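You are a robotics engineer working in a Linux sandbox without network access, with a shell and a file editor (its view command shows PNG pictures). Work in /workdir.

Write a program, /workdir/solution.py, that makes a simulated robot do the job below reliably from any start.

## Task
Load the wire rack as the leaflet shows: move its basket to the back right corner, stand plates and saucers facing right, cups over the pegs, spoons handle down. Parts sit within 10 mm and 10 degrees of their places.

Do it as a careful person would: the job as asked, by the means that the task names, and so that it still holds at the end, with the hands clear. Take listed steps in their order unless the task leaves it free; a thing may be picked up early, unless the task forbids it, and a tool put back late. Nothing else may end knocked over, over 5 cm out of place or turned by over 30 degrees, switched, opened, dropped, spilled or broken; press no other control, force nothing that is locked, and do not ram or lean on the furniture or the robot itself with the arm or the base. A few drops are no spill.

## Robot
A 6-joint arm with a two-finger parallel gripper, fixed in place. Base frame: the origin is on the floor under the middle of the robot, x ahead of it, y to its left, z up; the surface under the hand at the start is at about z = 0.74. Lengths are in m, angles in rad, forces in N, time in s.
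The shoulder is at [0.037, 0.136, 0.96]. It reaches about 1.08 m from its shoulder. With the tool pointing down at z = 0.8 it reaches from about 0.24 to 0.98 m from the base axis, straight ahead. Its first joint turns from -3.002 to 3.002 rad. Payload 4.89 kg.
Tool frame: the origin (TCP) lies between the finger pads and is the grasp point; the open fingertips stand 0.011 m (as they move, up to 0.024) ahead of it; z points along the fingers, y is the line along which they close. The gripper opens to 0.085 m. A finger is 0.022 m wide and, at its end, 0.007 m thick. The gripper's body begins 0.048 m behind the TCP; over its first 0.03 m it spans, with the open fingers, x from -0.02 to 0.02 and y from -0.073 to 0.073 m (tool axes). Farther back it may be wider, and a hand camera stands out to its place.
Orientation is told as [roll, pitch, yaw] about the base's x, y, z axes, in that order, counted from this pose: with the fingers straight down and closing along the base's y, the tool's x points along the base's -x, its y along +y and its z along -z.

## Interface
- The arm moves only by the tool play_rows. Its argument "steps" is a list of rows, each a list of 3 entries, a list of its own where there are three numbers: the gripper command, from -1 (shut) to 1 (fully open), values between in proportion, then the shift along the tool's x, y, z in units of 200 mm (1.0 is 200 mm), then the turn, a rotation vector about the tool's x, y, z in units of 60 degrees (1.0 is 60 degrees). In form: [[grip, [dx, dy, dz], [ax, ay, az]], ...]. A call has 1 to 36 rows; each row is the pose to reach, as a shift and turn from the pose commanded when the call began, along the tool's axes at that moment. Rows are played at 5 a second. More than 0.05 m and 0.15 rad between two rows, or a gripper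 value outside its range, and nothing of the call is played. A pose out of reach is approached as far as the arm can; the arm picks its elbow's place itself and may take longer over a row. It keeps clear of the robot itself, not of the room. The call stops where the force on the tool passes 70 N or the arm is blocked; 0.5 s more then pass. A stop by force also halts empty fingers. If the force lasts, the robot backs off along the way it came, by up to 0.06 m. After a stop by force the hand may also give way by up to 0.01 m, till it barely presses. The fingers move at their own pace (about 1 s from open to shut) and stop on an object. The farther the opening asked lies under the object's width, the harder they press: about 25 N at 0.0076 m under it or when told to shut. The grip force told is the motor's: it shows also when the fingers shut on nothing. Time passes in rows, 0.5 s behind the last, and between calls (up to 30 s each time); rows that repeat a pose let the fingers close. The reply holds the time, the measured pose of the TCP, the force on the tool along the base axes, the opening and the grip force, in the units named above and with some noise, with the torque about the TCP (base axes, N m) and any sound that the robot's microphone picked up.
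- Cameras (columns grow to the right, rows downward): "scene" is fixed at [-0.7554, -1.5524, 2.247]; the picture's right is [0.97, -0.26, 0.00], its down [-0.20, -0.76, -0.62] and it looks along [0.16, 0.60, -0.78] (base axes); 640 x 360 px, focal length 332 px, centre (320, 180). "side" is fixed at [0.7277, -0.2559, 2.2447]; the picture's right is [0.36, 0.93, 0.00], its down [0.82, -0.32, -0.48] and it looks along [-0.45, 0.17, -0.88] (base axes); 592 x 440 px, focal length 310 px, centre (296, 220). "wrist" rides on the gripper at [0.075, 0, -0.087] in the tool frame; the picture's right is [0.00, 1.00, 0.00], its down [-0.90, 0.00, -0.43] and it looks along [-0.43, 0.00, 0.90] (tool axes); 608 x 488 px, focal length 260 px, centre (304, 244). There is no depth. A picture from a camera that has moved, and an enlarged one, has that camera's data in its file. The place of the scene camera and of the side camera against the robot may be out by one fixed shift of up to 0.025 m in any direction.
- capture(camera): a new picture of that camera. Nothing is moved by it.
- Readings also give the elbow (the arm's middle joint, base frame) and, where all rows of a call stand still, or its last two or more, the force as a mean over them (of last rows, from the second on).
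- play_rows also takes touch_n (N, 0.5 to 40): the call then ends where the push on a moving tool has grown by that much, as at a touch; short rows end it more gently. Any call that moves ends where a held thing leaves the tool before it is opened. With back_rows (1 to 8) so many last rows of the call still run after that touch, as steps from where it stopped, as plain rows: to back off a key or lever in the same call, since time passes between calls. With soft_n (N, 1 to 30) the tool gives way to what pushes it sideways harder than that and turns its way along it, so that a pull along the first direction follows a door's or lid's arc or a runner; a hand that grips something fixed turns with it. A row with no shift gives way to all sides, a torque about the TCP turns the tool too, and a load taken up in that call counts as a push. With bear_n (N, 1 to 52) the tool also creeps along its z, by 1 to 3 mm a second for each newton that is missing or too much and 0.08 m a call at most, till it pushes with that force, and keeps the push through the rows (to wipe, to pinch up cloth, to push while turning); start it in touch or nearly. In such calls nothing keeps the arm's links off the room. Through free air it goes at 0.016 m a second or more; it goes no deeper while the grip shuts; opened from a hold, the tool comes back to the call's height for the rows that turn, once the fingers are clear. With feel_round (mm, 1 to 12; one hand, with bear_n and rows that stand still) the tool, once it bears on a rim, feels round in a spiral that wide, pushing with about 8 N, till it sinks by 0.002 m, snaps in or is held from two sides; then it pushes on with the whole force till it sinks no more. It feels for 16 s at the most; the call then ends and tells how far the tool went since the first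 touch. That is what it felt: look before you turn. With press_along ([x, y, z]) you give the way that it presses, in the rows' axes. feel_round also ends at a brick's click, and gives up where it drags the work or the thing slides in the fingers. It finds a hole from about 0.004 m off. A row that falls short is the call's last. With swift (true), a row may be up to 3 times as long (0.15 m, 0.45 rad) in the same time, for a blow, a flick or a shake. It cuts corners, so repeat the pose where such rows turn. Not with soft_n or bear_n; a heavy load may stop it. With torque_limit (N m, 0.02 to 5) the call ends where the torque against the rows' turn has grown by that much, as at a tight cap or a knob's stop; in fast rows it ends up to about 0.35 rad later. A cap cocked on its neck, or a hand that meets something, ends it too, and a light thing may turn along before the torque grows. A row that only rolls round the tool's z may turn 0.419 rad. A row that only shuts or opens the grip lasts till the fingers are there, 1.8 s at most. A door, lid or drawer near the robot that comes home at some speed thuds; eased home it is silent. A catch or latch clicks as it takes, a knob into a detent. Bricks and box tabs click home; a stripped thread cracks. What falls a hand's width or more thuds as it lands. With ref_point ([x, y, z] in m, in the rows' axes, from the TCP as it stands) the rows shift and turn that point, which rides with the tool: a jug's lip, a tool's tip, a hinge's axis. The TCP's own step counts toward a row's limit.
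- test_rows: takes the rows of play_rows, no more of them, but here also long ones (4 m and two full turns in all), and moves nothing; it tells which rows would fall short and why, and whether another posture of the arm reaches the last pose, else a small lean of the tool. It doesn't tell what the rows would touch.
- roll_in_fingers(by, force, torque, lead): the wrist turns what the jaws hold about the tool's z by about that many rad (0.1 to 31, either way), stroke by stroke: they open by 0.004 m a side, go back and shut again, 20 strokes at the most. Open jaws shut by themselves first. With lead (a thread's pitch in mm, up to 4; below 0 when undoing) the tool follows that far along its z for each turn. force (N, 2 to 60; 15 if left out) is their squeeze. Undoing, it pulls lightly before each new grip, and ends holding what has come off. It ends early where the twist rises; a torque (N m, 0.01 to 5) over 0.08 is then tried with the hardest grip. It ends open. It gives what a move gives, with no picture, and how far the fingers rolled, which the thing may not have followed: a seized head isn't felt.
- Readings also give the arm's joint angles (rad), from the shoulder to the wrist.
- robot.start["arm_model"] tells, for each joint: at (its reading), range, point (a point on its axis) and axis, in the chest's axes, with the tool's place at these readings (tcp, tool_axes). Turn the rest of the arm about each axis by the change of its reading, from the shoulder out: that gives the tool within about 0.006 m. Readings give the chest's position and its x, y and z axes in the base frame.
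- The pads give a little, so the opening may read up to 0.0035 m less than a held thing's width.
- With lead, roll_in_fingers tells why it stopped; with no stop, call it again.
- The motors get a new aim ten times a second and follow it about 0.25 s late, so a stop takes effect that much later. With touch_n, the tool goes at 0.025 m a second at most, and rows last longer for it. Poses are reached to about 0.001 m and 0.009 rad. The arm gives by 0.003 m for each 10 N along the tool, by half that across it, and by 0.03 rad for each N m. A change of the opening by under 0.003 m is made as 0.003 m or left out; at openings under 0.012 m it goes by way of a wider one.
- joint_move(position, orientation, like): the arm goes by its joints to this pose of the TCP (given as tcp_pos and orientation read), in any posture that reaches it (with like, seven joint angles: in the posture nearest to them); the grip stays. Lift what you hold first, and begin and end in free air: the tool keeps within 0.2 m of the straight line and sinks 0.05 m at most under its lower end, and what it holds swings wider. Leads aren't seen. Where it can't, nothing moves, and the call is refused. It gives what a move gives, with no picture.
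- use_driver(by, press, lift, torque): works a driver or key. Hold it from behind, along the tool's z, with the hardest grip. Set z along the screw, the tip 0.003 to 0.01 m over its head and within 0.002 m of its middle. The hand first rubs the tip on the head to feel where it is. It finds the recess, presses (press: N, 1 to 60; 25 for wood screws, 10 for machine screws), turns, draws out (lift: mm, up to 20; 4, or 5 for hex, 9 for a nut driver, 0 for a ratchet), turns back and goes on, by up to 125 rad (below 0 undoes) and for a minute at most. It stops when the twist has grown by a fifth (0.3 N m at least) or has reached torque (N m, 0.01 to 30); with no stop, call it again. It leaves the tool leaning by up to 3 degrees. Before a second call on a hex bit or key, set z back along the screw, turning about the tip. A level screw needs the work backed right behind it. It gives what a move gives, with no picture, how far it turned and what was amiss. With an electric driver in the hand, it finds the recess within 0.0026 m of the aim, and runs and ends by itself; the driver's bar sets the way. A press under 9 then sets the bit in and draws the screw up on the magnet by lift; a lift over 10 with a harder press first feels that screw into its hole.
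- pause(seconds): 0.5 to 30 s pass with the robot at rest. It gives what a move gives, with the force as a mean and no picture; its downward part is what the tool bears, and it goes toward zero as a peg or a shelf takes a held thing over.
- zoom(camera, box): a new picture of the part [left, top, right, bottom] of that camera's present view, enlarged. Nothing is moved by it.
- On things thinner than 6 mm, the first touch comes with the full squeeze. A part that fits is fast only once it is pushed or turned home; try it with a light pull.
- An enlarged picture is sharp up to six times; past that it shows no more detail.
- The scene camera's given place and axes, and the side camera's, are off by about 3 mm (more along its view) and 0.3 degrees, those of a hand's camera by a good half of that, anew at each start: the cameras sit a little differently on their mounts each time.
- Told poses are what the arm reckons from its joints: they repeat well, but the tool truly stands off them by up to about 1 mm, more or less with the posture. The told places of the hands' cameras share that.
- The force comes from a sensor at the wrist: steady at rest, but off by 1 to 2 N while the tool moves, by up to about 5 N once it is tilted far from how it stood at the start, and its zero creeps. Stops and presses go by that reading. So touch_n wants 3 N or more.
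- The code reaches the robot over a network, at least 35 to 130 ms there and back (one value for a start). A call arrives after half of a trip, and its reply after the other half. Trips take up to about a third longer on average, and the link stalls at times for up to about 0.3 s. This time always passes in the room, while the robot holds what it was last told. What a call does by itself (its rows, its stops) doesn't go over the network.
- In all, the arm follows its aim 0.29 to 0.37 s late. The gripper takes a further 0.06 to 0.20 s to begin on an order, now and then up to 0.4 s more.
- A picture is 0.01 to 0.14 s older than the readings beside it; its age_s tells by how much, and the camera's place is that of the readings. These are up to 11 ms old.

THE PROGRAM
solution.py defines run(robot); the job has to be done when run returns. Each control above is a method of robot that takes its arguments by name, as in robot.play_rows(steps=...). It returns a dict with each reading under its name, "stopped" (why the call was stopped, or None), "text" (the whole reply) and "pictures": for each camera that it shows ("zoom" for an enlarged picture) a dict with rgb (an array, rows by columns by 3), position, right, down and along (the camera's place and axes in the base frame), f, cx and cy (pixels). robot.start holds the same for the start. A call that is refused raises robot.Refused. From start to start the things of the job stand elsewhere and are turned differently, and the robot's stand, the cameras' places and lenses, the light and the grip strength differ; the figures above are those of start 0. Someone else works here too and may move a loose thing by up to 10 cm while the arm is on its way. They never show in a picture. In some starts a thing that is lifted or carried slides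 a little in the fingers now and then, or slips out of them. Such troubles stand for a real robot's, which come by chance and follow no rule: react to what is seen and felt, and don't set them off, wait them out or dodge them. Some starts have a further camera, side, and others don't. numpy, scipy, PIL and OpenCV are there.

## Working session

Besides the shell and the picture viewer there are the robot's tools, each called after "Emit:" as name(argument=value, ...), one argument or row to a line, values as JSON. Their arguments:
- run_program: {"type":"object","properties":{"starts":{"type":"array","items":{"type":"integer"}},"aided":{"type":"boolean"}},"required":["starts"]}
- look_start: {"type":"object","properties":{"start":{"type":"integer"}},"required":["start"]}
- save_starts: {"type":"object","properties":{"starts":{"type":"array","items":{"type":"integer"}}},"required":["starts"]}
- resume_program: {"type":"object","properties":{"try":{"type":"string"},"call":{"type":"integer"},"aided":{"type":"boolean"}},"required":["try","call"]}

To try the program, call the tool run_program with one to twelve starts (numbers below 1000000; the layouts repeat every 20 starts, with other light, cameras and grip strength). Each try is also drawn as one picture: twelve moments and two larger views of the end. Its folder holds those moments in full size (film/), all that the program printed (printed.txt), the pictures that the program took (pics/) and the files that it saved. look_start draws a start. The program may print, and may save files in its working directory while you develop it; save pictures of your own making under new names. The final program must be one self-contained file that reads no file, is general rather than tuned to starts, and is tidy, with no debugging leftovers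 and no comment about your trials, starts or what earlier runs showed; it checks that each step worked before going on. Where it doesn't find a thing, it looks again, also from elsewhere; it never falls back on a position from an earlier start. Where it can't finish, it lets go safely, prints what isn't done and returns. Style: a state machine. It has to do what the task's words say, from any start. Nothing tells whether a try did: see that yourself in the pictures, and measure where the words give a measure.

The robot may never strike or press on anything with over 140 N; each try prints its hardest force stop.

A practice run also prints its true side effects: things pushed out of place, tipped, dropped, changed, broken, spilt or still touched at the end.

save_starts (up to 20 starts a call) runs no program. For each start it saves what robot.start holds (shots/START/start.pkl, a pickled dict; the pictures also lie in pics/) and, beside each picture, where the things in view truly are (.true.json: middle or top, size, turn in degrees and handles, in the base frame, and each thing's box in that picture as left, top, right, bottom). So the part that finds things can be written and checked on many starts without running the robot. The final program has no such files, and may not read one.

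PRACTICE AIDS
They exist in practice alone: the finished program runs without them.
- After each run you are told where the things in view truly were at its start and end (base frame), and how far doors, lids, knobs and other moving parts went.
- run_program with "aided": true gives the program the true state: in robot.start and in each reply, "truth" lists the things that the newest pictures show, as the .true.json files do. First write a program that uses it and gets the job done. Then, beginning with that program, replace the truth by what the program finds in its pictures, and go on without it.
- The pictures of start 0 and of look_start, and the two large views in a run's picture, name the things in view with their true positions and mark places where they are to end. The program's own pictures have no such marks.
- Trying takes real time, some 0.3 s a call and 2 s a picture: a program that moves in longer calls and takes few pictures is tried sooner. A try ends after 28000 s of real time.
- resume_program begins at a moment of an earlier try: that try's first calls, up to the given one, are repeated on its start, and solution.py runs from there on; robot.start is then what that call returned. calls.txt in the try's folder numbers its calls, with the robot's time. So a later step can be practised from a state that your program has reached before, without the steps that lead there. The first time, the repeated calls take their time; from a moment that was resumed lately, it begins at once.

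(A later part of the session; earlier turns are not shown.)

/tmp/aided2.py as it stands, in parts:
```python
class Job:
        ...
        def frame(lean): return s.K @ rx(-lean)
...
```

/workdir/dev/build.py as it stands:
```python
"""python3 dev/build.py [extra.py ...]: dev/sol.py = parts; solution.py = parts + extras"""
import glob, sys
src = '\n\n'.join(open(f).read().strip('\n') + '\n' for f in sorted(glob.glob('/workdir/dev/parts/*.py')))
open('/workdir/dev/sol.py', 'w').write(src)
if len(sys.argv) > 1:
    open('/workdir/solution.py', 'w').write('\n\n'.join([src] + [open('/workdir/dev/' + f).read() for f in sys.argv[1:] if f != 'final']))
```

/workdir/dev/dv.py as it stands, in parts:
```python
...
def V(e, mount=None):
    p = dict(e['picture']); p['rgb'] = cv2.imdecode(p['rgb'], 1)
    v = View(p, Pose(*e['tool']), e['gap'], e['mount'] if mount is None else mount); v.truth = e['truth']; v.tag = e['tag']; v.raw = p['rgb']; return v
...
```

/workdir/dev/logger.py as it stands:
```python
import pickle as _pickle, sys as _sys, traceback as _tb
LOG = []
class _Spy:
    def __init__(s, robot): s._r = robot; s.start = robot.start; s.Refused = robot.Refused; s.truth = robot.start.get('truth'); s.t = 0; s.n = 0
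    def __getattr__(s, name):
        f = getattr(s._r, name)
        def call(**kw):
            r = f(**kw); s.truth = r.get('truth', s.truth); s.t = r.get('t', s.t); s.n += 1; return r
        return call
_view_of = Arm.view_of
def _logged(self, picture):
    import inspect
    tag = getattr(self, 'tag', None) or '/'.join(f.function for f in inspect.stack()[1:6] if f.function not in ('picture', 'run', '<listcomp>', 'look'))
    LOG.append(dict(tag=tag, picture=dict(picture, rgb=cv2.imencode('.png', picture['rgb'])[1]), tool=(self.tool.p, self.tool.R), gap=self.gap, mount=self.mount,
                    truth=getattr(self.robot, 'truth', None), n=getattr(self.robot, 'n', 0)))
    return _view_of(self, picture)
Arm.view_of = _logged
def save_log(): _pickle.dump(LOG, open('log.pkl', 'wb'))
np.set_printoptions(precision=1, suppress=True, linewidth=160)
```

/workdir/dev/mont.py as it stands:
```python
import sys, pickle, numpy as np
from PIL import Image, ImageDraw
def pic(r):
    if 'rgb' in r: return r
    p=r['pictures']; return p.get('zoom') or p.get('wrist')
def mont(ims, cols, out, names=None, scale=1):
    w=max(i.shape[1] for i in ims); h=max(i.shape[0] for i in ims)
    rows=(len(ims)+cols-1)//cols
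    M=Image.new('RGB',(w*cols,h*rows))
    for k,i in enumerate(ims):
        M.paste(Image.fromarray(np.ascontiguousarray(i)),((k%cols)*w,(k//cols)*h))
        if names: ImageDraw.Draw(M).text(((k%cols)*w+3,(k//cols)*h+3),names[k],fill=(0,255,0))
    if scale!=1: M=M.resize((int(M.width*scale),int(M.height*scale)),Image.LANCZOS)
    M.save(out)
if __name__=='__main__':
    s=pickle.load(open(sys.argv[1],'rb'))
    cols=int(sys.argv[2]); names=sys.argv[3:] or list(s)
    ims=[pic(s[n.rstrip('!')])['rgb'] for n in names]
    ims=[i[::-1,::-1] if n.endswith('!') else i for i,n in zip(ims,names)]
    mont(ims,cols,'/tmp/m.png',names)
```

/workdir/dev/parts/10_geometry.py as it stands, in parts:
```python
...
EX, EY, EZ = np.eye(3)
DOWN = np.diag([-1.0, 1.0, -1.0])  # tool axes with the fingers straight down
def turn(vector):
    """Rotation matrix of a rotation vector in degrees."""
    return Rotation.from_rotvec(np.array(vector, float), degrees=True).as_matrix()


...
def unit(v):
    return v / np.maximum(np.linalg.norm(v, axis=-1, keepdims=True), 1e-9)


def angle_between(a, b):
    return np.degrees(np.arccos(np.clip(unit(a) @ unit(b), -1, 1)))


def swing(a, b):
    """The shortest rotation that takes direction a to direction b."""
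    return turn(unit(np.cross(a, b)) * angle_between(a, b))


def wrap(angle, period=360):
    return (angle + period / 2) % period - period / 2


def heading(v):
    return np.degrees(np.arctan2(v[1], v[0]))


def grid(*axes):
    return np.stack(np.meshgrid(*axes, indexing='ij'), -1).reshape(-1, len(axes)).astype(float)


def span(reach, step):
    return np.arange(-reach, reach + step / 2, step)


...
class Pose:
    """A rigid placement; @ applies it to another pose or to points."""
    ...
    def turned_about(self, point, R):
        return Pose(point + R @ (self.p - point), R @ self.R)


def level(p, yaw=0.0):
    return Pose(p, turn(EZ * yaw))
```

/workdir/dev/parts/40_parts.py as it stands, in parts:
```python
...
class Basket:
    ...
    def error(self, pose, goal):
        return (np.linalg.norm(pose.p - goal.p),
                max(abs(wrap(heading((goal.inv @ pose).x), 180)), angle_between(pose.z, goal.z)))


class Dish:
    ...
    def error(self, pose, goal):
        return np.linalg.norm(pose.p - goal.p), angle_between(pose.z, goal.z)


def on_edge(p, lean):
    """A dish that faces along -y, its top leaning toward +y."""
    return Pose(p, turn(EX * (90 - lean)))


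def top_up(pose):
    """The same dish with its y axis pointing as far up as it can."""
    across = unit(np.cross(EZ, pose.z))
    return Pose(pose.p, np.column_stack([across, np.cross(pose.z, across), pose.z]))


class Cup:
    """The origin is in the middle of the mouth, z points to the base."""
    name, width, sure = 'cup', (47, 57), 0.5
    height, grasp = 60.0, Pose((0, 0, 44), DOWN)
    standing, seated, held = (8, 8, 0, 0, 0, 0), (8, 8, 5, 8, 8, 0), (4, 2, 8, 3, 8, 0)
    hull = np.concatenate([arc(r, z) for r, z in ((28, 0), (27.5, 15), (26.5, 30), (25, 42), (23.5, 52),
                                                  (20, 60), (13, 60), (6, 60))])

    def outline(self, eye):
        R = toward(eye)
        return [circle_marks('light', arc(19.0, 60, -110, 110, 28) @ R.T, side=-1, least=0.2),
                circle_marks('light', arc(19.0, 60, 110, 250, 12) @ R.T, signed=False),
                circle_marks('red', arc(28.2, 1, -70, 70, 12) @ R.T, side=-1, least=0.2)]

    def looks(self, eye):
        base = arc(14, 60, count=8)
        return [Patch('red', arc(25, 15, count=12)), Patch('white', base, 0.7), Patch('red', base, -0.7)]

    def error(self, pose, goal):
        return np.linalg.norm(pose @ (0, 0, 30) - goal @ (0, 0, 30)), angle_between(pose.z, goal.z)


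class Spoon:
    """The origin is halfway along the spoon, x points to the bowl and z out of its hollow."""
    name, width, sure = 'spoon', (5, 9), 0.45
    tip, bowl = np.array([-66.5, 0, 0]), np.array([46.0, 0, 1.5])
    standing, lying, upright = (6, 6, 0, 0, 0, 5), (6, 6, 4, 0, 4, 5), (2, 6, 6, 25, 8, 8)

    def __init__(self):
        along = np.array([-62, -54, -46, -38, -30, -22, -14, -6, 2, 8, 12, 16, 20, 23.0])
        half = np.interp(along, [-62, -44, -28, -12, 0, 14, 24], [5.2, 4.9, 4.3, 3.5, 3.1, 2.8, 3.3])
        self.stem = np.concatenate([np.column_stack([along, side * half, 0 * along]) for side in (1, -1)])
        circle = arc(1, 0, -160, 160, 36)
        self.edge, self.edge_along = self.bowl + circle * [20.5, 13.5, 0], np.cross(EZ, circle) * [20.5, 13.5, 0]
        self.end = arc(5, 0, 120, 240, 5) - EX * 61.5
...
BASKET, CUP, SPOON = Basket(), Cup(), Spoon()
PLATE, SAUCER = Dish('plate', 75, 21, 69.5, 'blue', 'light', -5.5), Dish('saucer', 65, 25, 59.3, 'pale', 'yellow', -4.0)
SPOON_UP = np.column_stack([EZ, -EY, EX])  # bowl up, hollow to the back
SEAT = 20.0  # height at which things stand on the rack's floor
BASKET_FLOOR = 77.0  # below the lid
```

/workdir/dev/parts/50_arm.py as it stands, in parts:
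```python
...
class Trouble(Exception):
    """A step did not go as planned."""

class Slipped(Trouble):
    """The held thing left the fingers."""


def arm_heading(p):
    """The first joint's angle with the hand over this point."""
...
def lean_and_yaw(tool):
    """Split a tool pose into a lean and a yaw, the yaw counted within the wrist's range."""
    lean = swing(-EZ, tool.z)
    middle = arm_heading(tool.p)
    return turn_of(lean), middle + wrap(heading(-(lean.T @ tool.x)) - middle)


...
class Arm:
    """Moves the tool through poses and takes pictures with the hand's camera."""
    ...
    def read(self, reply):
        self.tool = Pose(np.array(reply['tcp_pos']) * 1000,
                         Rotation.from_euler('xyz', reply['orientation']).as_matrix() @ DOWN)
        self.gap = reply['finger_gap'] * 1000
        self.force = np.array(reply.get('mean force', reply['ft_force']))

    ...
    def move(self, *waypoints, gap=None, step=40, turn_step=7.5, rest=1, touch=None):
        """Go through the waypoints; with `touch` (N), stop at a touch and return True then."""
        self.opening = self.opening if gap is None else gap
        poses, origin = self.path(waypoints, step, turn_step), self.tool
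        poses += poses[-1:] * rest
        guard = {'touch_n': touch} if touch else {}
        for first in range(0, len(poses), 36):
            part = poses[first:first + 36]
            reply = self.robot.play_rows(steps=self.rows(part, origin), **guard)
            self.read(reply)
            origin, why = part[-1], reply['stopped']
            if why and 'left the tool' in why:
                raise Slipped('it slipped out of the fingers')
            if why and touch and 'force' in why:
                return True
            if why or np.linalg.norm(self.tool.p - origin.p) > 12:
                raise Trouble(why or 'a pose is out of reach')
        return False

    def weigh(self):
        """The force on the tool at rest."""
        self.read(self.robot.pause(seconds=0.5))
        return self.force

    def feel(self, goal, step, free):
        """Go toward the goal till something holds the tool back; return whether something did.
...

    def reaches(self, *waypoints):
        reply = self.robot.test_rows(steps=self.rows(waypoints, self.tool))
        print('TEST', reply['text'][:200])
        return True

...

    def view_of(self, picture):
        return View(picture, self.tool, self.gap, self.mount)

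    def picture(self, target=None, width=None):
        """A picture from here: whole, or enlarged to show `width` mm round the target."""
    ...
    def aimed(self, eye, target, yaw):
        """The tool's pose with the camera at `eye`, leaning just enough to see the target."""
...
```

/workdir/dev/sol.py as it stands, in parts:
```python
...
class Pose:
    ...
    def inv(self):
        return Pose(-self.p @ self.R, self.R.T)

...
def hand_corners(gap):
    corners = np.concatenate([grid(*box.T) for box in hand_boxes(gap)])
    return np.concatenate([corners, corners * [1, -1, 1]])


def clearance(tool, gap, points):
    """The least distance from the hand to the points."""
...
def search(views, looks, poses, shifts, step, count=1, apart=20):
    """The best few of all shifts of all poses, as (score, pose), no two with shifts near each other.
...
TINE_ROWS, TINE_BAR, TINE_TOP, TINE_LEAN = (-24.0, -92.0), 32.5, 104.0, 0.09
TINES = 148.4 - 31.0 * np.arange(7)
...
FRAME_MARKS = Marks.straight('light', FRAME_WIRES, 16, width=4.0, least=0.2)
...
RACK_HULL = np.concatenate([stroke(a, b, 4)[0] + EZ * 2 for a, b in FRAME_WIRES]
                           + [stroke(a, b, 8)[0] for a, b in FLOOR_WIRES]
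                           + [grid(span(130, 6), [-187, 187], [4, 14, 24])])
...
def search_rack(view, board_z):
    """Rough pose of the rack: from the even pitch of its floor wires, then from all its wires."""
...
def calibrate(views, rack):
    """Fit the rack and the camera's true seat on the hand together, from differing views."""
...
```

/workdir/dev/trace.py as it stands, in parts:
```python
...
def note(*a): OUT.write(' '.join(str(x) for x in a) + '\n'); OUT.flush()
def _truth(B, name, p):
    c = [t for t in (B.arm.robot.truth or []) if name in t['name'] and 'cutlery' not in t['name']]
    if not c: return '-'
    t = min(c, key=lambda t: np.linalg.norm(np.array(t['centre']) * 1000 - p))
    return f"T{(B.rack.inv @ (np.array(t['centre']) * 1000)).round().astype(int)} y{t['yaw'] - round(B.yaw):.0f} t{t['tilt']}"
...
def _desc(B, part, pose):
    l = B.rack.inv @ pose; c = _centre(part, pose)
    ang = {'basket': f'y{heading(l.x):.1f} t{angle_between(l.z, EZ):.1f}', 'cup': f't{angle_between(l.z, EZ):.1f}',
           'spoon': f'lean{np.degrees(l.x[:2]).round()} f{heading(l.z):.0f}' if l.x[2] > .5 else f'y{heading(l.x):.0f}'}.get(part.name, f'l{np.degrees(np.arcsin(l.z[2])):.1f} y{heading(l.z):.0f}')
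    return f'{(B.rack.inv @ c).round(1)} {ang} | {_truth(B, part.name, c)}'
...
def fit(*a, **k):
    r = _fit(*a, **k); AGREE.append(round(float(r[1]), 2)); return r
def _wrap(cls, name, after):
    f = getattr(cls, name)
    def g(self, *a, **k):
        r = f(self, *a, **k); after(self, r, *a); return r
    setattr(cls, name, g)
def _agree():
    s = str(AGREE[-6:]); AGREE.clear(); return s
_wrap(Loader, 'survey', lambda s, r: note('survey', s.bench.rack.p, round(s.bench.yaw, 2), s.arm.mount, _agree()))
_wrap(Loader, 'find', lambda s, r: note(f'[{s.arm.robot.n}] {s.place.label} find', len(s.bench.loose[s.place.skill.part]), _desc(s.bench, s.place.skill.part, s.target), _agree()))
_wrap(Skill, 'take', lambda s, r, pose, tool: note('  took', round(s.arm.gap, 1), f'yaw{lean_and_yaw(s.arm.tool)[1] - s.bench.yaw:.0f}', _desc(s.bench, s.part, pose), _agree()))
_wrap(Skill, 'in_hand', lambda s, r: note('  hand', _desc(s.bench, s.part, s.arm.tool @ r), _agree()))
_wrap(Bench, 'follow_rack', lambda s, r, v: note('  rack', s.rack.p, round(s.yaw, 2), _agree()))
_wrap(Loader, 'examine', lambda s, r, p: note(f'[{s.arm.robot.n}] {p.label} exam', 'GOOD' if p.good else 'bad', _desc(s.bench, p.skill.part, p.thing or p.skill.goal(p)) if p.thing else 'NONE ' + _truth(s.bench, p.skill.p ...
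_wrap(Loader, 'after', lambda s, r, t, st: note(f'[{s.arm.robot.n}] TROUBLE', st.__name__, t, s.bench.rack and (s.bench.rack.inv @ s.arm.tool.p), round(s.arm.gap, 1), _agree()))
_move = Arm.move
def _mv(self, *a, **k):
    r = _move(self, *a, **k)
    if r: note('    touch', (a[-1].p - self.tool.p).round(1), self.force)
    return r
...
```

View /tmp/m.png

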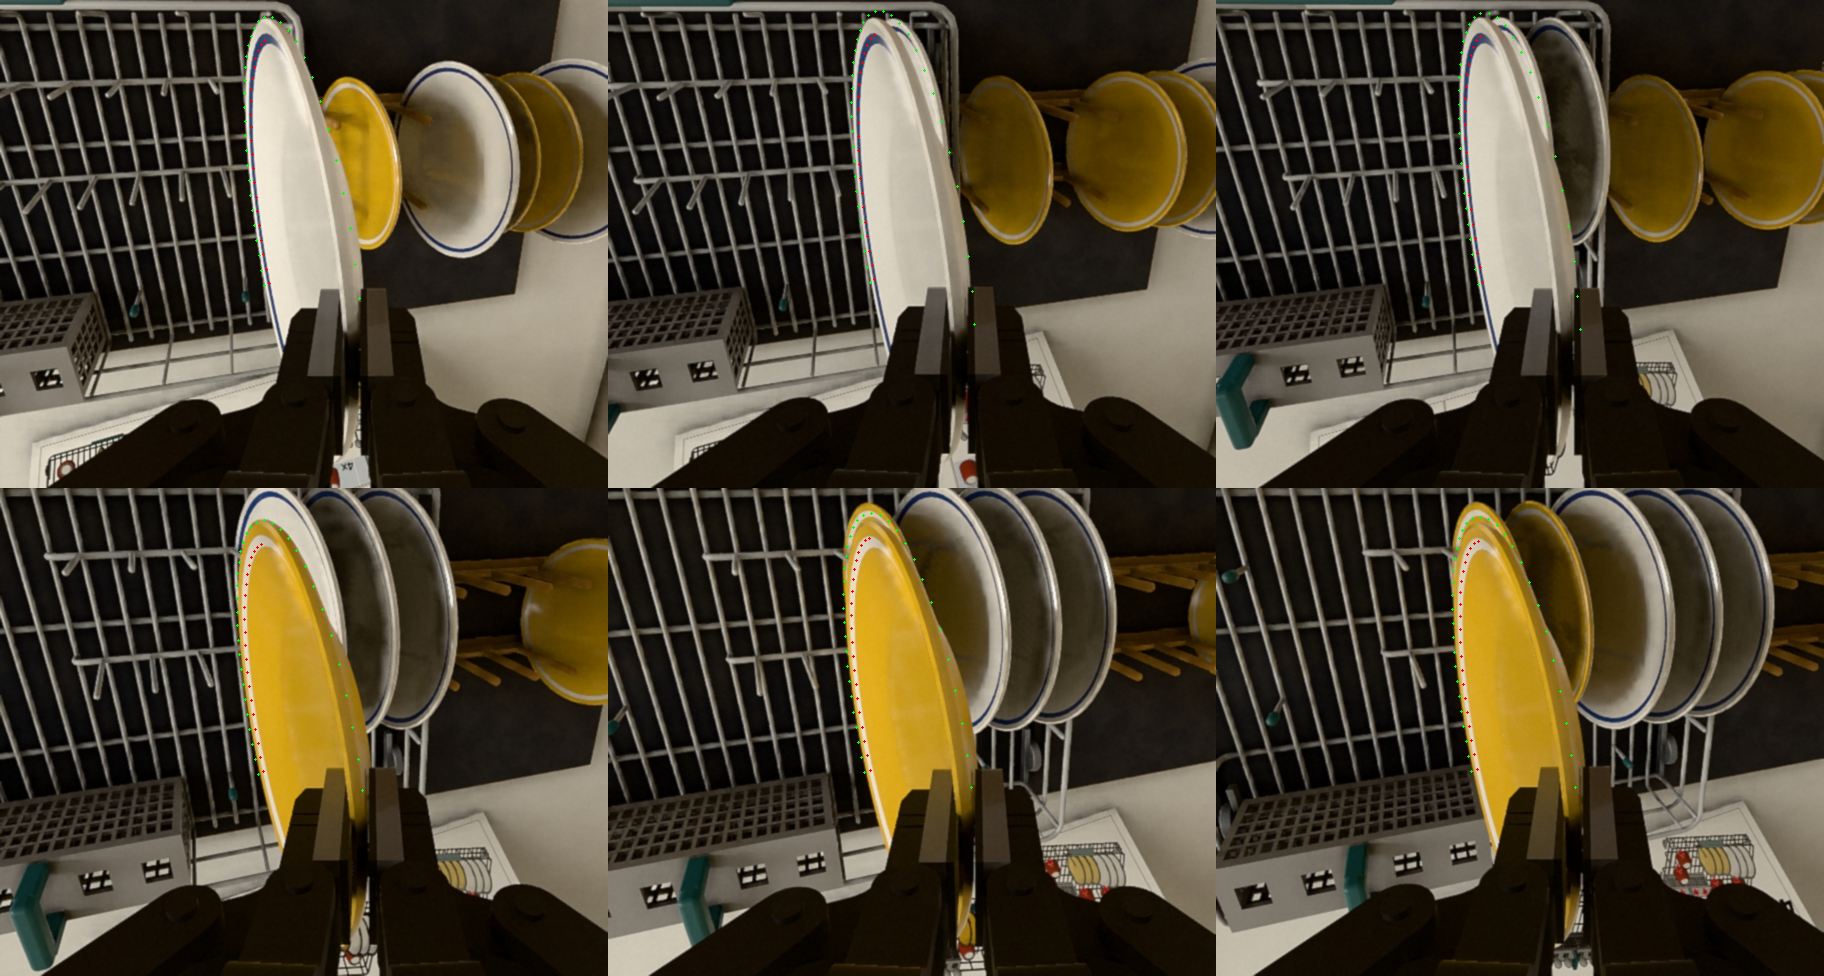

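```bash
cd /workdir; cp -r dev/parts dev/parts_v1; cat > dev/parts/55_bench.py <<'E'
# ---------------------------------------------------------------- what is known of the bench

TABLE_Z = 740.0
BOARD = 22.0  # thickness of the board under the rack
SAFE = 188.0  # height that clears all that stands in or beside the rack


class Place:
    """Where the leaflet wants one part, in the rack's frame, and what is known to be there."""

    def __init__(self, label, skill, where, holder=None):
        self.label, self.skill, self.where = label, skill, where
        self.holder = holder  # the place of the part that this one stands in
        self.left = None  # the pose in which a part was let go here
        self.thing = None  # the pose in which it was last seen here
        self.good, self.checked, self.tries = False, False, 0


class Load:
    """The part in the hand: its pose in the tool's frame, where the tool took it, and the way out."""

    def __init__(self, part, pose, source, way):
        self.part, self.pose, self.source, self.way = part, pose, source, way
        self.troubles = 0


class Bench:
    """The arm, the rack and the things round it."""

    def __init__(self, robot):
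        self.arm = Arm(robot)
        self.rack, self.places, self.loose, self.load = None, [], {}, None

    @property
    def yaw(self):
        return heading(self.rack.x)

    def obstacles(self, but=None):
        """Points on all that is known to stand about, except the thing at the pose `but`."""
        things = [(place.skill.part, place.thing) for place in self.places if place.thing]
        things += [(part, pose) for part, poses in self.loose.items() for pose in poses]
        return np.concatenate([self.rack @ RACK_HULL] + [
            pose @ part.hull for part, pose in things if but is None or distance(pose, but) > 15])

    def roomiest(self, tools, gap, but=None, enough=8):
        """The first of the tool poses with enough room round the hand, else the one with the most."""
        points, best, most = self.obstacles(but), None, 0.5
        for tool in filter(wrist_allows, tools):
            room = min(clearance(tool + EZ * lift, gap, points) for lift in (0, 20))
            if room >= enough:
                return tool
            if room > most:
                best, most = tool, room
        if best is None:
            raise Trouble('there is no room for the hand')
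        return best

    def raised(self, tool):
        """The pose lifted till the hand and its load are over everything."""
        points = hand_corners(self.arm.gap)
        if self.load:
            points = np.concatenate([points, self.load.pose @ self.load.part.hull])
        return tool + EZ * max(self.rack.p[2] + SAFE - (tool @ points)[:, 2].min(), 0)

    def travel(self, tool, gap=None):
        """Go up, over and down to a pose."""
        start, end = self.raised(self.arm.tool), self.raised(tool)
        if angle_between(start.z, end.z) > 30:
            start, end = start + EZ * 20, end + EZ * 20
        if self.load:
            self.arm.move(start, end, tool, step=25, turn_step=6)
            return
        if distance(start, self.arm.tool) > 1:
            self.arm.move(start, rest=0)
        self.arm.move(end, tool, gap=gap)

    def look(self, eye, target, width=None, yaw=0):
        """A picture from `eye` of `target`, both in the rack's frame."""
        eye, target = self.rack @ eye, self.rack @ target
        self.travel(self.arm.aimed(eye, target, self.yaw + yaw))
        return self.arm.picture(target, width)

    def survey(self):
        """Find the rack, and learn from it how the camera sits on the hand."""
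        arm, bearing = self.arm, heading(self.arm.tool.p)
        arm.move(arm.tool + EZ * max(TABLE_Z + 400 - arm.tool.p[2], 0), rest=0)
        for angle, reach in ((bearing / 2, 430), (bearing, 480), (0, 520), (-30, 430), (35, 400)):
            way = level((0, 0, TABLE_Z), angle)
            arm.move(arm.aimed(way @ (reach, 0, 590), way @ (reach + 250, 0, 0), angle), gap=85)
            self.rack, agreement = search_rack(arm.picture(), TABLE_Z + BOARD)
            if agreement < 0.28 or not 400 < np.hypot(*self.rack.p[:2]) < 900:
                continue
            views = [self.look(eye, (0, eye[1] * -0.2, 20), yaw=yaw) for eye, yaw in (
                ((0, 70, 330), -90), ((-50, 230, 340), 0), ((-60, 0, 350), 0),
                ((-50, -230, 330), 0), ((0, -70, 330), 90))]
            self.rack, arm.mount = calibrate(views, self.rack)
            if fit(views, lambda eye: [FRAME_MARKS], self.rack, (1, 1, 0, 0, 0, 1))[1] > 0.2:
                return
        self.rack = None
        raise Trouble('it is not to be seen')

    def follow_rack(self):
        """Take up a small shift of the rack."""
        pose, agreement = fit([self.arm.picture()], rack_outline, self.rack, (2, 2, 0, 0, 0, 0.5), (5, 3, 2, 1.5))
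        if agreement > 0.15:
            self.rack = pose
E
cat > dev/parts/60_skills.py <<'E'
# ---------------------------------------------------------------- finding and handling the parts

class Skill:
    """How one kind of part is found, picked, put in its place and checked there."""
    gap = 0.0  # opening of the fingers round the part
    hover = 40.0  # distance from the grasp at the last look
    tolerance = (5.0, 6.0)  # shift and turn beyond which a part just placed is set again
    slides = grid(span(6, 1.5), [0], np.arange(-3, 20, 1.5))  # looked for in the hand

    def __init__(self, bench, part):
        self.bench, self.arm, self.part = bench, bench.arm, part

    def goal(self, place):
        return self.bench.rack @ place.where

    def scan(self, views, poses, reach, step, count, apart):
        """Search round poses that are given in the rack's frame."""
        rack = self.bench.rack
        shifts = grid(span(reach[0], step), span(reach[1], step), [0]) @ rack.R.T
        return search(views, self.part.looks, [rack @ pose for pose in poses], shifts, step, count, apart)

    def confirmed(self, views, found, least, slack=None):
        """Those of the found poses that score well and whose outline fits, made exact, best first."""
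        fits = [fit(views, self.part.outline, pose, slack or self.part.standing, (6, 4, 2.5, 1.5))
                for score, pose in found if score > least]
        poses = []
        for pose, agreement in sorted(fits, key=lambda item: -item[1]):
            if agreement > self.part.sure and all(distance(pose, other) > 18 for other in poses):
                poses.append(pose)
        return poses

    def sight(self, pose):
        """A close picture of the thing."""
        return self.arm.picture(pose @ self.part.hull.mean(0), np.ptp(self.part.hull, axis=0).max() + 30)

    def seen(self, pose):
        """The thing's pose in a new picture from here."""
        pose, agreement = fit([self.sight(pose)], self.part.outline, pose, self.part.standing, (6, 4, 2.5, 1.5))
        if agreement < self.part.sure:
            raise Trouble('it is no longer where it was seen')
        return pose

    def pick(self, pose):
        """Hover over the thing till it is seen where it is expected, then grip it."""
        arm = self.arm
        for look in range(4):
            tool = self.grasp(pose)
            over = tool - tool.z * self.hover
            if not look or angle_between(tool.x, arm.tool.x) > 20:
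                self.bench.travel(over - tool.z * 30, self.gap)
            arm.move(over, step=15, rest=3)
            before, pose = pose, self.seen(pose)
            if distance(pose, before) < 3:
                self.reach(tool + (pose.p - before.p))
                return self.close(pose)
        raise Trouble('it does not keep still')

    def reach(self, tool):
        """Put the open fingers round the thing."""
        arm = self.arm
        arm.move(tool - tool.z * self.hover, step=10)
        if arm.feel(tool, 5, arm.weigh()) and distance(arm.tool, tool) > 3:
            raise Trouble('the fingers met something on their way down')

    def close(self, pose):
        self.arm.move(gap=0, rest=2)
        self.bench.load = Load(self.part, self.arm.tool.inv @ pose, self.arm.tool, self.way_out(pose))
        self.check_grip()

    def check_grip(self):
        if not self.part.width[0] < self.arm.gap < self.part.width[1]:
            raise Trouble('the fingers do not hold it as they should')

    def lift(self):
        self.arm.move(self.arm.tool + self.bench.load.way, step=12, rest=0)
        self.check_grip()

    def in_hand(self):
        """Look how the thing sits in the fingers, and where the rack is; return the thing's pose."""
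        self.check_grip()
        tool, load = self.arm.tool, self.bench.load
        views = [self.sight(tool @ load.pose)]
        pose = search(views, self.part.outline, [tool @ load.pose], self.slides @ tool.R.T, 1.5)[0][1]
        pose, agreement = fit(views, self.part.outline, pose, self.part.held)
        if agreement > self.part.sure:
            load.pose = tool.inv @ pose
        self.bench.follow_rack()
        return tool @ load.pose

    def seat(self, tool, up, doubt=7):
        """Lower the held thing along a line till it rests, within `doubt` of this pose of the tool."""
        arm = self.arm
        free = arm.weigh()
        if not (arm.feel(tool + up * doubt, 5, free) or arm.feel(tool - up * (doubt + 2), 1.5, free)):
            raise Trouble('nothing took the thing up where it should rest')
        if (arm.tool.p - tool.p) @ up > doubt + 7:
            raise Trouble('the thing met something on its way down')
        arm.move(arm.tool + up * 0.25 * max((arm.force - free) @ up - 1, 0))

    def put_back(self):
        """Lower the held thing where it was taken."""
        arm, load = self.arm, self.bench.load
        if distance(arm.tool, load.source) > np.linalg.norm(load.way) + 20:
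            self.bench.travel(load.source + load.way)
        arm.feel(load.source, 3, arm.weigh())

    def release(self, place, gap):
        """Open the fingers, and note the thing if it is left at its place."""
        pose, self.bench.load = self.arm.tool @ self.bench.load.pose, None
        if np.hypot(*(pose.p - self.goal(place).p)[:2]) < 50:
            place.left = pose
        self.arm.move(gap=gap, rest=2)


class BasketSkill(Skill):
    gap, tolerance = 35.0, (2.0, 1.5)

    def find(self, attempt):
        eye = [(-60, 0, 380), (-60, 150, 420), (-60, -200, 420)][attempt]
        views, found = [self.bench.look(eye, (0, eye[1], 0))], []
        for foot in (SEAT, 0)[:attempt + 1]:
            poses = [level((0, eye[1], foot + BASKET.height), yaw) for yaw in range(-90, 90, 6)]
            found += self.scan(views, poses, (160, 220), 4, 4, 6)
        return self.confirmed(views, found, 1.5)[:1]

    def grasp(self, pose):
        tools = [pose @ level((0, 0, 0), yaw) @ BASKET.grasp for yaw in (0, 180)]
        return self.bench.roomiest(sorted(tools, key=lambda tool: tool.x @ self.bench.rack.x), self.gap, but=pose)

    def way_out(self, pose):
        return EZ * 90

    def put(self, place):
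        arm, bench = self.arm, self.bench
        bench.travel(bench.raised(self.goal(place) @ BASKET.grasp))
        self.in_hand()
        tools = [self.goal(place) @ level((0, 0, 0), yaw) @ bench.load.pose.inv for yaw in (0, 180)]
        tool = max(tools, key=lambda tool: tool.x @ arm.tool.x)
        arm.move(tool + EZ * 160, tool + EZ * 90, step=20)
        self.seat(tool, EZ)
        self.release(place, self.gap)

    def examine(self, place, attempt):
        target = place.where.p
        views = [self.bench.look(target + [(-40, 0, 200), (-90, -30, 200)][attempt], target, 190)]
        self.bench.follow_rack()
        poses = [place.where @ level((0, 0, 0), yaw) for yaw in span(16, 4)]
        return self.confirmed(views, self.scan(views, poses, (30, 40), 2, 2, 4), 1.3)


class DishSkill(Skill):
    gap, hover, tolerance = 24.0, 45.0, (6.0, 6.5)
    slides = grid(span(9, 1.5), [0], [0])  # a slide along the fingers hardly shows; it is felt

    def find(self, attempt):
        y, middle = [(170, 320), (230, 320), (-90, 50)][attempt]
        views = [self.bench.look((x, y, 300), (-30, middle - 10, 110), 250) for x in (-130, 0)]
        foot = 7.5 if middle > 180 else 23
        poses = [on_edge((-30, middle, self.part.radius + foot), lean) for lean in range(-12 if attempt else 9, 24, 7)]
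        found = self.confirmed(views, self.scan(views, poses, (100, 130), 2.5, 3, 20), 0.55)
        return sorted(found, key=lambda pose: pose.p @ self.bench.rack.y)

    def grasp(self, pose):
        return top_up(pose) @ self.part.grasp

    def way_out(self, pose):
        return unit(top_up(pose).y + 0.6 * EZ) * 100

    def put(self, place):
        """Slide the dish down between two pairs of tines, then lean it on the pair behind it."""
        arm, bench = self.arm, self.bench
        entry = on_edge(place.where.p + (0, self.part.slot_offset, 1), 7)
        up = bench.rack.R @ unit(EZ + EY * TINE_LEAN)
        bench.travel(self.grasp(bench.rack @ entry) + up * 175)
        now = top_up(self.in_hand())
        entry = bench.rack @ entry
        tool = entry @ now.inv @ arm.tool
        arm.move(tool + up * 175)
        self.seat(tool, up, doubt=16)
        foot = entry @ (0, 10 - self.part.radius, 0)
        arm.move(arm.tool.turned_about(foot, turn(bench.rack.x * -4.5)) + EZ, turn_step=1.5)
        self.release(place, 22)
        arm.move(arm.tool - arm.tool.z * 45, step=15, rest=0)

    def examine(self, place, attempt):
        target = place.where.p + EZ * 25
        views = [self.bench.look(target + (x, [-120, -70][attempt], 185), target, 170) for x in (-70, 50)]
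        poses = [on_edge(place.where.p + EY * (lean - 13) * 0.6, lean) for lean in range(-17, 20, 5)]
        found = self.confirmed(views, self.scan(views, poses, (10, 10), 2, 3, 5), 0.5)
        return [pose for pose in found if abs((self.goal(place).inv @ pose.p)[2] - 4) < 18]


class CupSkill(Skill):
    gap, hover = 70.0, 48.0

    def find(self, attempt):
        eye, middle, feet = [((10, -300, 350), -350, [0]), ((-60, -330, 450), -380, [0, -BOARD]),
                             ((-60, -50, 450), -50, [SEAT, 0])][attempt]
        views, found = [self.bench.look(eye, (eye[0] + 50, eye[1], 0))], []
        for foot in feet:
            found += self.scan(views, [Pose((20, middle, foot))], (240, 200), 3, 6, 45)
        return sorted(self.confirmed(views, found, 1.1),
                      key=lambda pose: pose.p @ (self.bench.rack.x - 2 * self.bench.rack.y))

    def tools(self, pose):
        cup = Pose(pose.p, swing(EZ, pose.z))
        return [cup @ level((0, 0, 0), self.bench.yaw + yaw) @ CUP.grasp for yaw in sorted(range(-180, 180, 15), key=abs)]

    def grasp(self, pose):
        return self.bench.roomiest(self.tools(pose), 63, but=pose, enough=12)

    def reach(self, tool):
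        room = clearance(tool, 63, self.bench.obstacles(but=tool @ CUP.grasp.inv))
        self.arm.opening = min(self.gap, 63 + room)
        super().reach(tool)

    def close(self, pose):
        now = self.seen(pose)
        if distance(now, pose) > 5:
            raise Trouble('it has moved between the fingers')
        super().close(now)

    def way_out(self, pose):
        return EZ * 60

    def put(self, place):
        arm, bench = self.arm, self.bench
        bench.travel(bench.roomiest(self.tools(self.goal(place)), 62, enough=15) + EZ * 120)
        now = self.in_hand()
        tool = arm.tool.turned_about(now.p, swing(now.z, EZ)) + (self.goal(place).p - now.p)
        arm.move(tool + EZ * 85, step=12)
        self.seat(tool, EZ)
        self.release(place, 62)
        arm.move(arm.tool + EZ * 50, step=15, rest=0)

    def examine(self, place, attempt):
        target = place.where @ (0, 0, 45)
        views = [self.bench.look(target + (x, y, 240), target, 110) for x, y in
                 [((0, -60), (-50, 10)), ((20, 40), (-60, -60))][attempt]]
        return self.confirmed(views, self.scan(views, [place.where], (35, 35), 2, 1, 45), 0.95, CUP.seated)


class SpoonSkill(Skill):
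    """A lying spoon is taken by its neck and let into its hole from the front, where it comes to
    face the front. It is then taken by its bowl, turned round and set on its handle."""
    gap, hover, tolerance = 18.0, 35.0, (6.5, 6.5)

    def find(self, attempt):
        rack = self.bench.rack
        eye, width = [((-120, -315, 290), 240), ((-40, -315, 340), None), ((-140, -250, 340), None)][attempt]
        views = [self.bench.look(eye, (eye[0] + 35, eye[1], 0), width)]
        shifts = grid(span(220, 4), span(150, 4), [0]) @ rack.R.T
        bowls = search(views, lambda eye: SPOON.bowl_patches, [rack @ Pose((0, -345, 14))], shifts, 4, 160, 3)
        poses = [level((0, 0, 0), yaw) @ Pose(-SPOON.bowl) for yaw in range(0, 360, 3)]
        found = search(views, SPOON.looks, poses, np.array([pose.p for _, pose in bowls]), 3, 6, 25)
        return sorted(self.confirmed(views, found, 0.8), key=lambda pose: pose.p @ rack.y)

    def grasp(self, pose):
        neck = pose @ Pose((8, 0, 0))
        tools = [neck @ Pose(R=turn(EX * roll) @ turn(EY * 35) @ DOWN) @ Pose((0, 0, -20))
                 for roll in (0, 6, -6, 12, -12, 18, -18)]
        return self.bench.roomiest(tools, self.gap, but=pose, enough=5)

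    def way_out(self, pose):
        return pose.x * 30 if pose.x[2] > 0.7 else EZ * 40

    def in_hole(self, place):
        """The spoon's pose when it stands upright in the middle of the hole, as the basket is now."""
        basket = place.holder.thing
        basket = level(basket.p, self.bench.yaw + wrap(heading(basket.x) - self.bench.yaw, 180))
        return basket @ place.holder.where.inv @ place.where

    def pick(self, pose):
        """A standing spoon is gripped so that the closing fingers bring it to the middle of its hole."""
        if pose.x[2] < 0.7:
            return super().pick(pose)
        bench, bowl = self.bench, pose @ SPOON.bowl
        hole = self.in_hole(next(place for place in bench.places if place.thing is pose)).p

        def straightened(face):
            up = unit(pose.x - face * (pose.x @ face))
            return Pose(bowl + face * ((hole - bowl) @ face) - up * SPOON.bowl[0],
                        np.column_stack([up, np.cross(face, up), face]))

        faces = [turn(EZ * yaw) @ bench.rack.x for yaw in sorted(range(0, 360, 10), key=lambda yaw: abs(wrap(yaw, 180)))]
        tool = bench.roomiest([straightened(face) @ SPOON.bowl_grasp @ level((aside, 0, 0), flip)
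                               for face in faces if angle_between(face, pose.z) < 35
                               for flip in (0, 180) for aside in (0, 2.5, -2.5, 5, -5)], 48, enough=3)
        bench.travel(tool - tool.z * self.hover, 48)
        self.reach(tool)
        self.close(straightened(tool.y * np.sign(tool.y @ pose.z)))

    def put(self, place):
        if self.bench.load.pose.x[2] < -0.9:
            self.stand(place)
        else:
            self.insert(place)

    def insert(self, place):
        arm, bench = self.arm, self.bench
        goal, lid = self.in_hole(place), place.holder.thing.p[2]
        tools = []
        for yaw, aside in grid([0, 8, -8, 16, 24, 32], [0, 3, -3]):
            tool = goal @ Pose((0, aside, 0), turn(EX * (180 + yaw))) @ bench.load.pose.inv
            tools.append(tool + EZ * (lid + 3 - (tool @ hand_corners(12.5)[:8])[:, 2].min()))
        tool = bench.roomiest(tools, 12.5, enough=2.8)
        entry = tool + (goal.p - tool @ bench.load.pose.p) * [1, 1, 0]
        bench.travel(entry + EZ * 90)
        self.check_grip()
        free = arm.weigh()
        for offset in np.array([(0, 0, 0), (0, 0, 6), (0, 0, -6), (0, 4, 0), (0, -4, 0)]) @ goal.R.T:
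            arm.move(entry + offset + EZ * 75, step=10)
            if not arm.feel(entry + offset + EZ * 45, 2.5, free):
                break
            arm.move(arm.tool + EZ * 12, step=10)
        else:
            raise Trouble('the spoon does not find its hole')
        if arm.feel(tool + offset, 5, free) and arm.tool.p[2] > tool.p[2] + 15:
            raise Trouble('the spoon does not go down into its hole')
        self.release(place, 12.5)
        arm.move(arm.tool + unit(-tool.z * [1, 1, 0]) * 14, step=5, rest=0)

    def stand(self, place):
        """Turn the lifted spoon in its hole and set it down, leaning a little away from its neighbour."""
        arm, held, goal = self.arm, self.bench.load.pose, self.in_hole(place)
        now = arm.tool @ held
        upright = arm.tool.turned_about(now.p, swing(now.x, EZ)) + (goal.p + EZ * 30 - now.p)
        twist = lean_and_yaw(goal @ held.inv)[1] - lean_and_yaw(upright)[1]
        arm.move(upright, step=8, turn_step=3)
        arm.move(*(upright.turned_about(goal.p, turn(EZ * twist * share)) for share in (0.25, 0.5, 0.75, 1)))
        self.check_grip()
        neighbour = min((self.goal(other) for other in self.bench.places if other.skill is self and other is not place),
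                        key=lambda pose: distance(pose, goal))
        leaning = goal.turned_about(goal @ SPOON.tip, turn(np.cross(EZ, unit(goal.p - neighbour.p)) * 2.5))
        self.seat(leaning @ held.inv, EZ)
        self.release(place, 32)
        arm.move(arm.tool + EZ * 35, step=10, rest=0)

    def examine(self, place, attempt):
        """Both faces have the same outline, so the search keeps near the turn in which it was let go."""
        bench, goal = self.bench, self.in_hole(place)
        target = bench.rack.inv @ (goal @ (40, 0, 0))
        views = [bench.look(target + offset, target, 85) for offset in
                 [((-150, -90, 160), (-170, 0, 165), (-130, 80, 175)),
                  ((-190, -50, 160), (-110, -110, 170), (-110, 20, 180))][attempt]]
        facing, poses = heading((place.thing or place.left).z) - heading(goal.z), []
        for back, aside, twist in grid(span(12, 4), span(12, 4), span(60, 30)):
            R = turn((0, -back, aside)) @ turn(EX * (facing + twist))
            foot = SPOON.tip - R[:, 0] * BASKET_FLOOR * [0, 1, 1]
            poses.append(goal @ Pose(foot, R) @ Pose(-SPOON.tip))
        shifts = grid([0], span(7.5, 1.5), span(7.5, 1.5)) @ goal.R.T
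        found = search(views, SPOON.top_outline, poses, shifts, 1.5, 3, 3)
        fits = [fit(views, SPOON.top_outline, pose, SPOON.upright, (2.5, 2, 1.5)) for _, pose in found]
        pose, agreement = max(fits, key=lambda item: item[1])
        return [pose] if agreement > SPOON.sure_upright else []
E
cat > dev/parts/70_machine.py <<'E'
# ---------------------------------------------------------------- the state machine

MOST_TRIES = 8  # for one place
LIMIT = (8.0, 8.0)  # shift and turn that still leave a margin to what the task allows
EMPTY = 1.5  # opening of fingers that hold nothing


def leaflet(bench):
    """The places in the leaflet's order; the outer spoons go first, which leaves room for the hand."""
    plate, saucer = DishSkill(bench, PLATE), DishSkill(bench, SAUCER)
    cup, spoon = CupSkill(bench, CUP), SpoonSkill(bench, SPOON)
    basket = Place('basket', BasketSkill(bench, BASKET), Pose((104, -85, SEAT + BASKET.height)))
    return (
        [basket]
        + [Place(f'plate {k + 1}', plate, on_edge((-58, TINES[k] - 3.5, 98), 13)) for k in range(3)]
        + [Place(f'saucer {k + 1}', saucer, on_edge((-58, TINES[k + 3] - 6, 87), 13)) for k in range(3)]
        + [Place(f'cup {k + 1}', cup, Pose((x, y, SEAT)))
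           for k, (x, y) in enumerate([(85, 126), (85, 36), (5, -126), (-85, -126)])]
        + [Place(f'spoon {k + 1}', spoon,
                 basket.where @ Pose((0, BASKET.holes[k], -BASKET_FLOOR), SPOON_UP) @ Pose(-SPOON.tip), basket)
           for k in (0, 3, 1, 2)])


class Loader:
    """Each state is a method that does its step and returns the next state, or None at the end."""

    def __init__(self, robot):
        self.bench = Bench(robot)
        self.arm, self.refused = self.bench.arm, robot.Refused
        self.places = self.bench.places = leaflet(self.bench)
        self.place = self.target = None

    def run(self):
        after_trouble = {self.survey: self.report, self.let_go: self.choose,
                         self.check: self.choose, self.finish: self.report}
        state = self.survey
        while state:
            try:
                state = state()
            except (Trouble, self.refused) as trouble:
                print(f'{self.place.label if self.place else "rack"}: {trouble}')
                state = after_trouble.get(state, self.recover)

    def survey(self):
        self.bench.survey()
        return self.choose

    def choose(self):
        """Take the first place that is not in order; when there is none, look them all over."""
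        for self.place in self.places:
            if not self.place.good and self.place.tries < MOST_TRIES:
                self.place.tries += 1
                return self.check_holder if self.place.holder else self.find
        for self.place in self.places:
            if self.place.thing and not self.place.checked:
                return self.check
        return self.finish

    def check_holder(self):
        holder = self.place.holder
        self.examine(holder)
        if not holder.thing:
            self.place.tries += 2
            raise Trouble(f'the {holder.label} is not there to take it')
        return self.find if holder.good or holder.tries >= MOST_TRIES else self.choose

    def find(self):
        """The thing to pick: the one that sits badly in the place, or else a loose one."""
        skill, self.target = self.place.skill, self.place.thing
        if self.target:
            return self.pick
        placed = [place.thing for place in self.places if place.thing]
        for attempt in range(3):
            found = [pose for pose in skill.find(attempt) if all(distance(pose, other) > 15 for other in placed)]
            self.bench.loose[skill.part] = found
            if found:
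                self.target = found.pop(0)
                return self.pick
        self.place.tries += 3
        raise Trouble('none is to be seen')

    def pick(self):
        for place in self.places:
            place.checked = False
        self.place.skill.pick(self.target)
        self.place.thing = self.place.left = None
        return self.lift

    def lift(self):
        self.place.skill.lift()
        return self.put

    def put(self):
        self.place.skill.put(self.place)
        return self.check

    def check(self):
        self.place.checked = True
        if self.place.left:
            self.examine(self.place)
        return self.choose

    def examine(self, place):
        """Measure the thing in the place; look from elsewhere before it counts as missing or as moved."""
        skill, settled = place.skill, place.good
        most = LIMIT if settled or place.tries > MOST_TRIES / 2 else skill.tolerance
        found, good = [], False
        for attempt in range(2):
            found = skill.examine(place, attempt) or found
            good = bool(found) and np.all(np.less(skill.part.error(found[0], skill.goal(place)), most))
            if good or found and not settled:
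                break
        place.thing, place.good = found[0] if found else None, good

    def recover(self):
        """What is still held gets one more try, and is then put back."""
        load = self.bench.load
        if load and self.arm.gap > EMPTY:
            load.troubles += 1
            if load.troubles == 1 and distance(self.arm.tool, load.source) > 20:
                return self.put
            if load.troubles <= 2:
                return self.put_back
        return self.let_go

    def put_back(self):
        self.place.skill.put_back()
        return self.let_go

    def let_go(self):
        if self.bench.load:
            self.place.skill.release(self.place, max(self.place.skill.gap, min(self.arm.gap + 12, 85)))
        self.arm.move(self.bench.raised(self.arm.tool), step=15)
        return self.check

    def finish(self):
        self.arm.move(self.bench.raised(self.arm.tool) + EZ * 80)
        return self.report

    def report(self):
        undone = [place.label for place in self.places if not place.good]
        print('Not done: ' + ', '.join(undone) if undone else 'The rack is loaded.')


def run(robot):
    Loader(robot).run()
E
python3 - <<'E'
import re
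def sub(f,a,b):
    p='/workdir/dev/parts/'+f; s=open(p).read(); assert a in s,(f,a); open(p,'w').write(s.replace(a,b))
sub('10_geometry.py','''def level(p, yaw=0.0):''','''def distance(a, b):
    return np.linalg.norm(a.p - b.p)


def level(p, yaw=0.0):''')
sub('50_arm.py','''class Slipped(Trouble):
    """The held thing left the fingers."""


''','')
sub('50_arm.py','''                raise Slipped('it slipped out of the fingers')''','''                self.move(rest=3)
                raise Trouble('it slipped out of the fingers')''')
s=open('/workdir/dev/parts/50_arm.py').read()
a=s.index('    def reaches(self'); b=s.index('    def view_of')
open('/workdir/dev/parts/50_arm.py','w').write(s[:a]+s[b:])
sub('40_parts.py',"standing, seated, held = (8, 8, 0, 0, 0, 0)","standing, seated, held = (8, 8, 2, 0, 0, 0)")
sub('40_parts.py',"'cup', (47, 57), 0.5","'cup', (44, 57), 0.55")
sub('40_parts.py',"name, width, sure = 'spoon', (5, 9), 0.45","name, width, sure, sure_upright = 'spoon', (4.5, 9.5), 0.55, 0.68")
sub('40_parts.py',"standing, lying, upright = (6, 6, 0, 0, 0, 5), (6, 6, 4, 0, 4, 5), (2, 6, 6, 25, 8, 8)","bowl_grasp = Pose((62.5, 0, -1.5), np.column_stack([EY, -EZ, -EX]))\n    standing, upright = (6, 6, 0, 0, 0, 5), (2, 6, 6, 25, 8, 8)")
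E
python3 - <<'E'
s=open('/workdir/dev/trace.py').read()
a=s.index("_wrap(Loader, 'survey'"); b=s.index("_move = Arm.move")
s=s[:a]+'''_wrap(Loader, 'survey', lambda s, r: note('survey', s.bench.rack.p, round(s.bench.yaw, 2), s.arm.mount, _agree()))
_wrap(Loader, 'find', lambda s, r: s.target is not s.place.thing and note(f'[{s.arm.robot.n}] {s.place.label} find', 1 + len(s.bench.loose[s.place.skill.part]), _desc(s.bench, s.place.skill.part, s.target), _agree()))
_wrap(Skill, 'close', lambda s, r, pose: note(f'  [{s.arm.robot.n}] took', round(s.arm.gap, 1), f'yaw{lean_and_yaw(s.arm.tool)[1] - s.bench.yaw:.0f}', _desc(s.bench, s.part, pose), _agree()))
_wrap(Skill, 'in_hand', lambda s, r: note('  hand', _desc(s.bench, s.part, r), _agree()))
_wrap(Bench, 'follow_rack', lambda s, r: note('  rack', s.rack.p, round(s.yaw, 2), AGREE[-1:]))
_wrap(Loader, 'examine', lambda s, r, p: note(f'[{s.arm.robot.n}] {p.label} exam', 'GOOD' if p.good else 'bad', _desc(s.bench, p.skill.part, p.thing or p.skill.goal(p)) if p.thing else 'NONE ' + _truth(s.bench, p.skill.part.name, p.skill.goal(p).p), _agree()))
_print = print
def print(*a):
    _print(*a); B = BENCH
    note(f'[{B.arm.robot.n}] TROUBLE' if ':' in a[0] else '', *a, B.rack and (B.rack.inv @ B.arm.tool.p), round(B.arm.gap, 1), _agree())
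'''+s[b:]
open('/workdir/dev/trace.py','w').write(s)
E
python3 dev/build.py logger.py trace.py && python3 -c "import solution"; grep -n "it slipped" -B6 -A8 dev/parts/50_arm.py
```

```text
67-            part = poses[first:first + 36]
68-            reply = self.robot.play_rows(steps=self.rows(part, origin), **guard)
69-            self.read(reply)
70-            origin, why = part[-1], reply['stopped']
71-            if why and 'left the tool' in why:
72-                self.move(rest=3)
73:                raise Trouble('it slipped out of the fingers')
74-            if why and touch and 'force' in why:
75-                return True
76-            if why or np.linalg.norm(self.tool.p - origin.p) > 12:
77-                raise Trouble(why or 'a pose is out of reach')
78-        return False
79-
80-    def weigh(self):
81-        """The force on the tool at rest."""
```

```bash
cd /workdir; python3 - <<'E'
def sub(f,a,b):
    p='/workdir/dev/parts/'+f; s=open(p).read(); assert a in s,(f,a); open(p,'w').write(s.replace(a,b))
sub('60_skills.py','self.reach(tool + (pose.p - before.p))','self.reach(pose @ before.inv @ tool)')
E
cat > /tmp/a.py <<'E'
exec(open('/workdir/dev/dv.py').read())
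# offline smoke test of basket find on the logged first views
L=load(15,0)
class B: pass
for e in L:
    if 'find' in e['tag'] and e['place']=='basket':
        v=V(e); b=B(); b.rack=Pose(*e['rack']); b.arm=None; b.look=lambda *a,**k:v
        t=time.time(); r=BasketSkill(b,BASKET).find(0); print([(b.rack.inv@p).p for p in r],time.time()-t)
E
python3 /tmp/a.py; python3 dev/build.py logger.py trace.py
```

```text
[array([-57.7,  57.7, 101. ])] 1.368551254272461
[array([-57.8,  57.2, 101. ])] 1.1068346500396729
[array([-57.8,  57.8, 101. ])] 1.0805659294128418
[array([-57.8,  57.7, 101. ])] 1.1094553470611572
```

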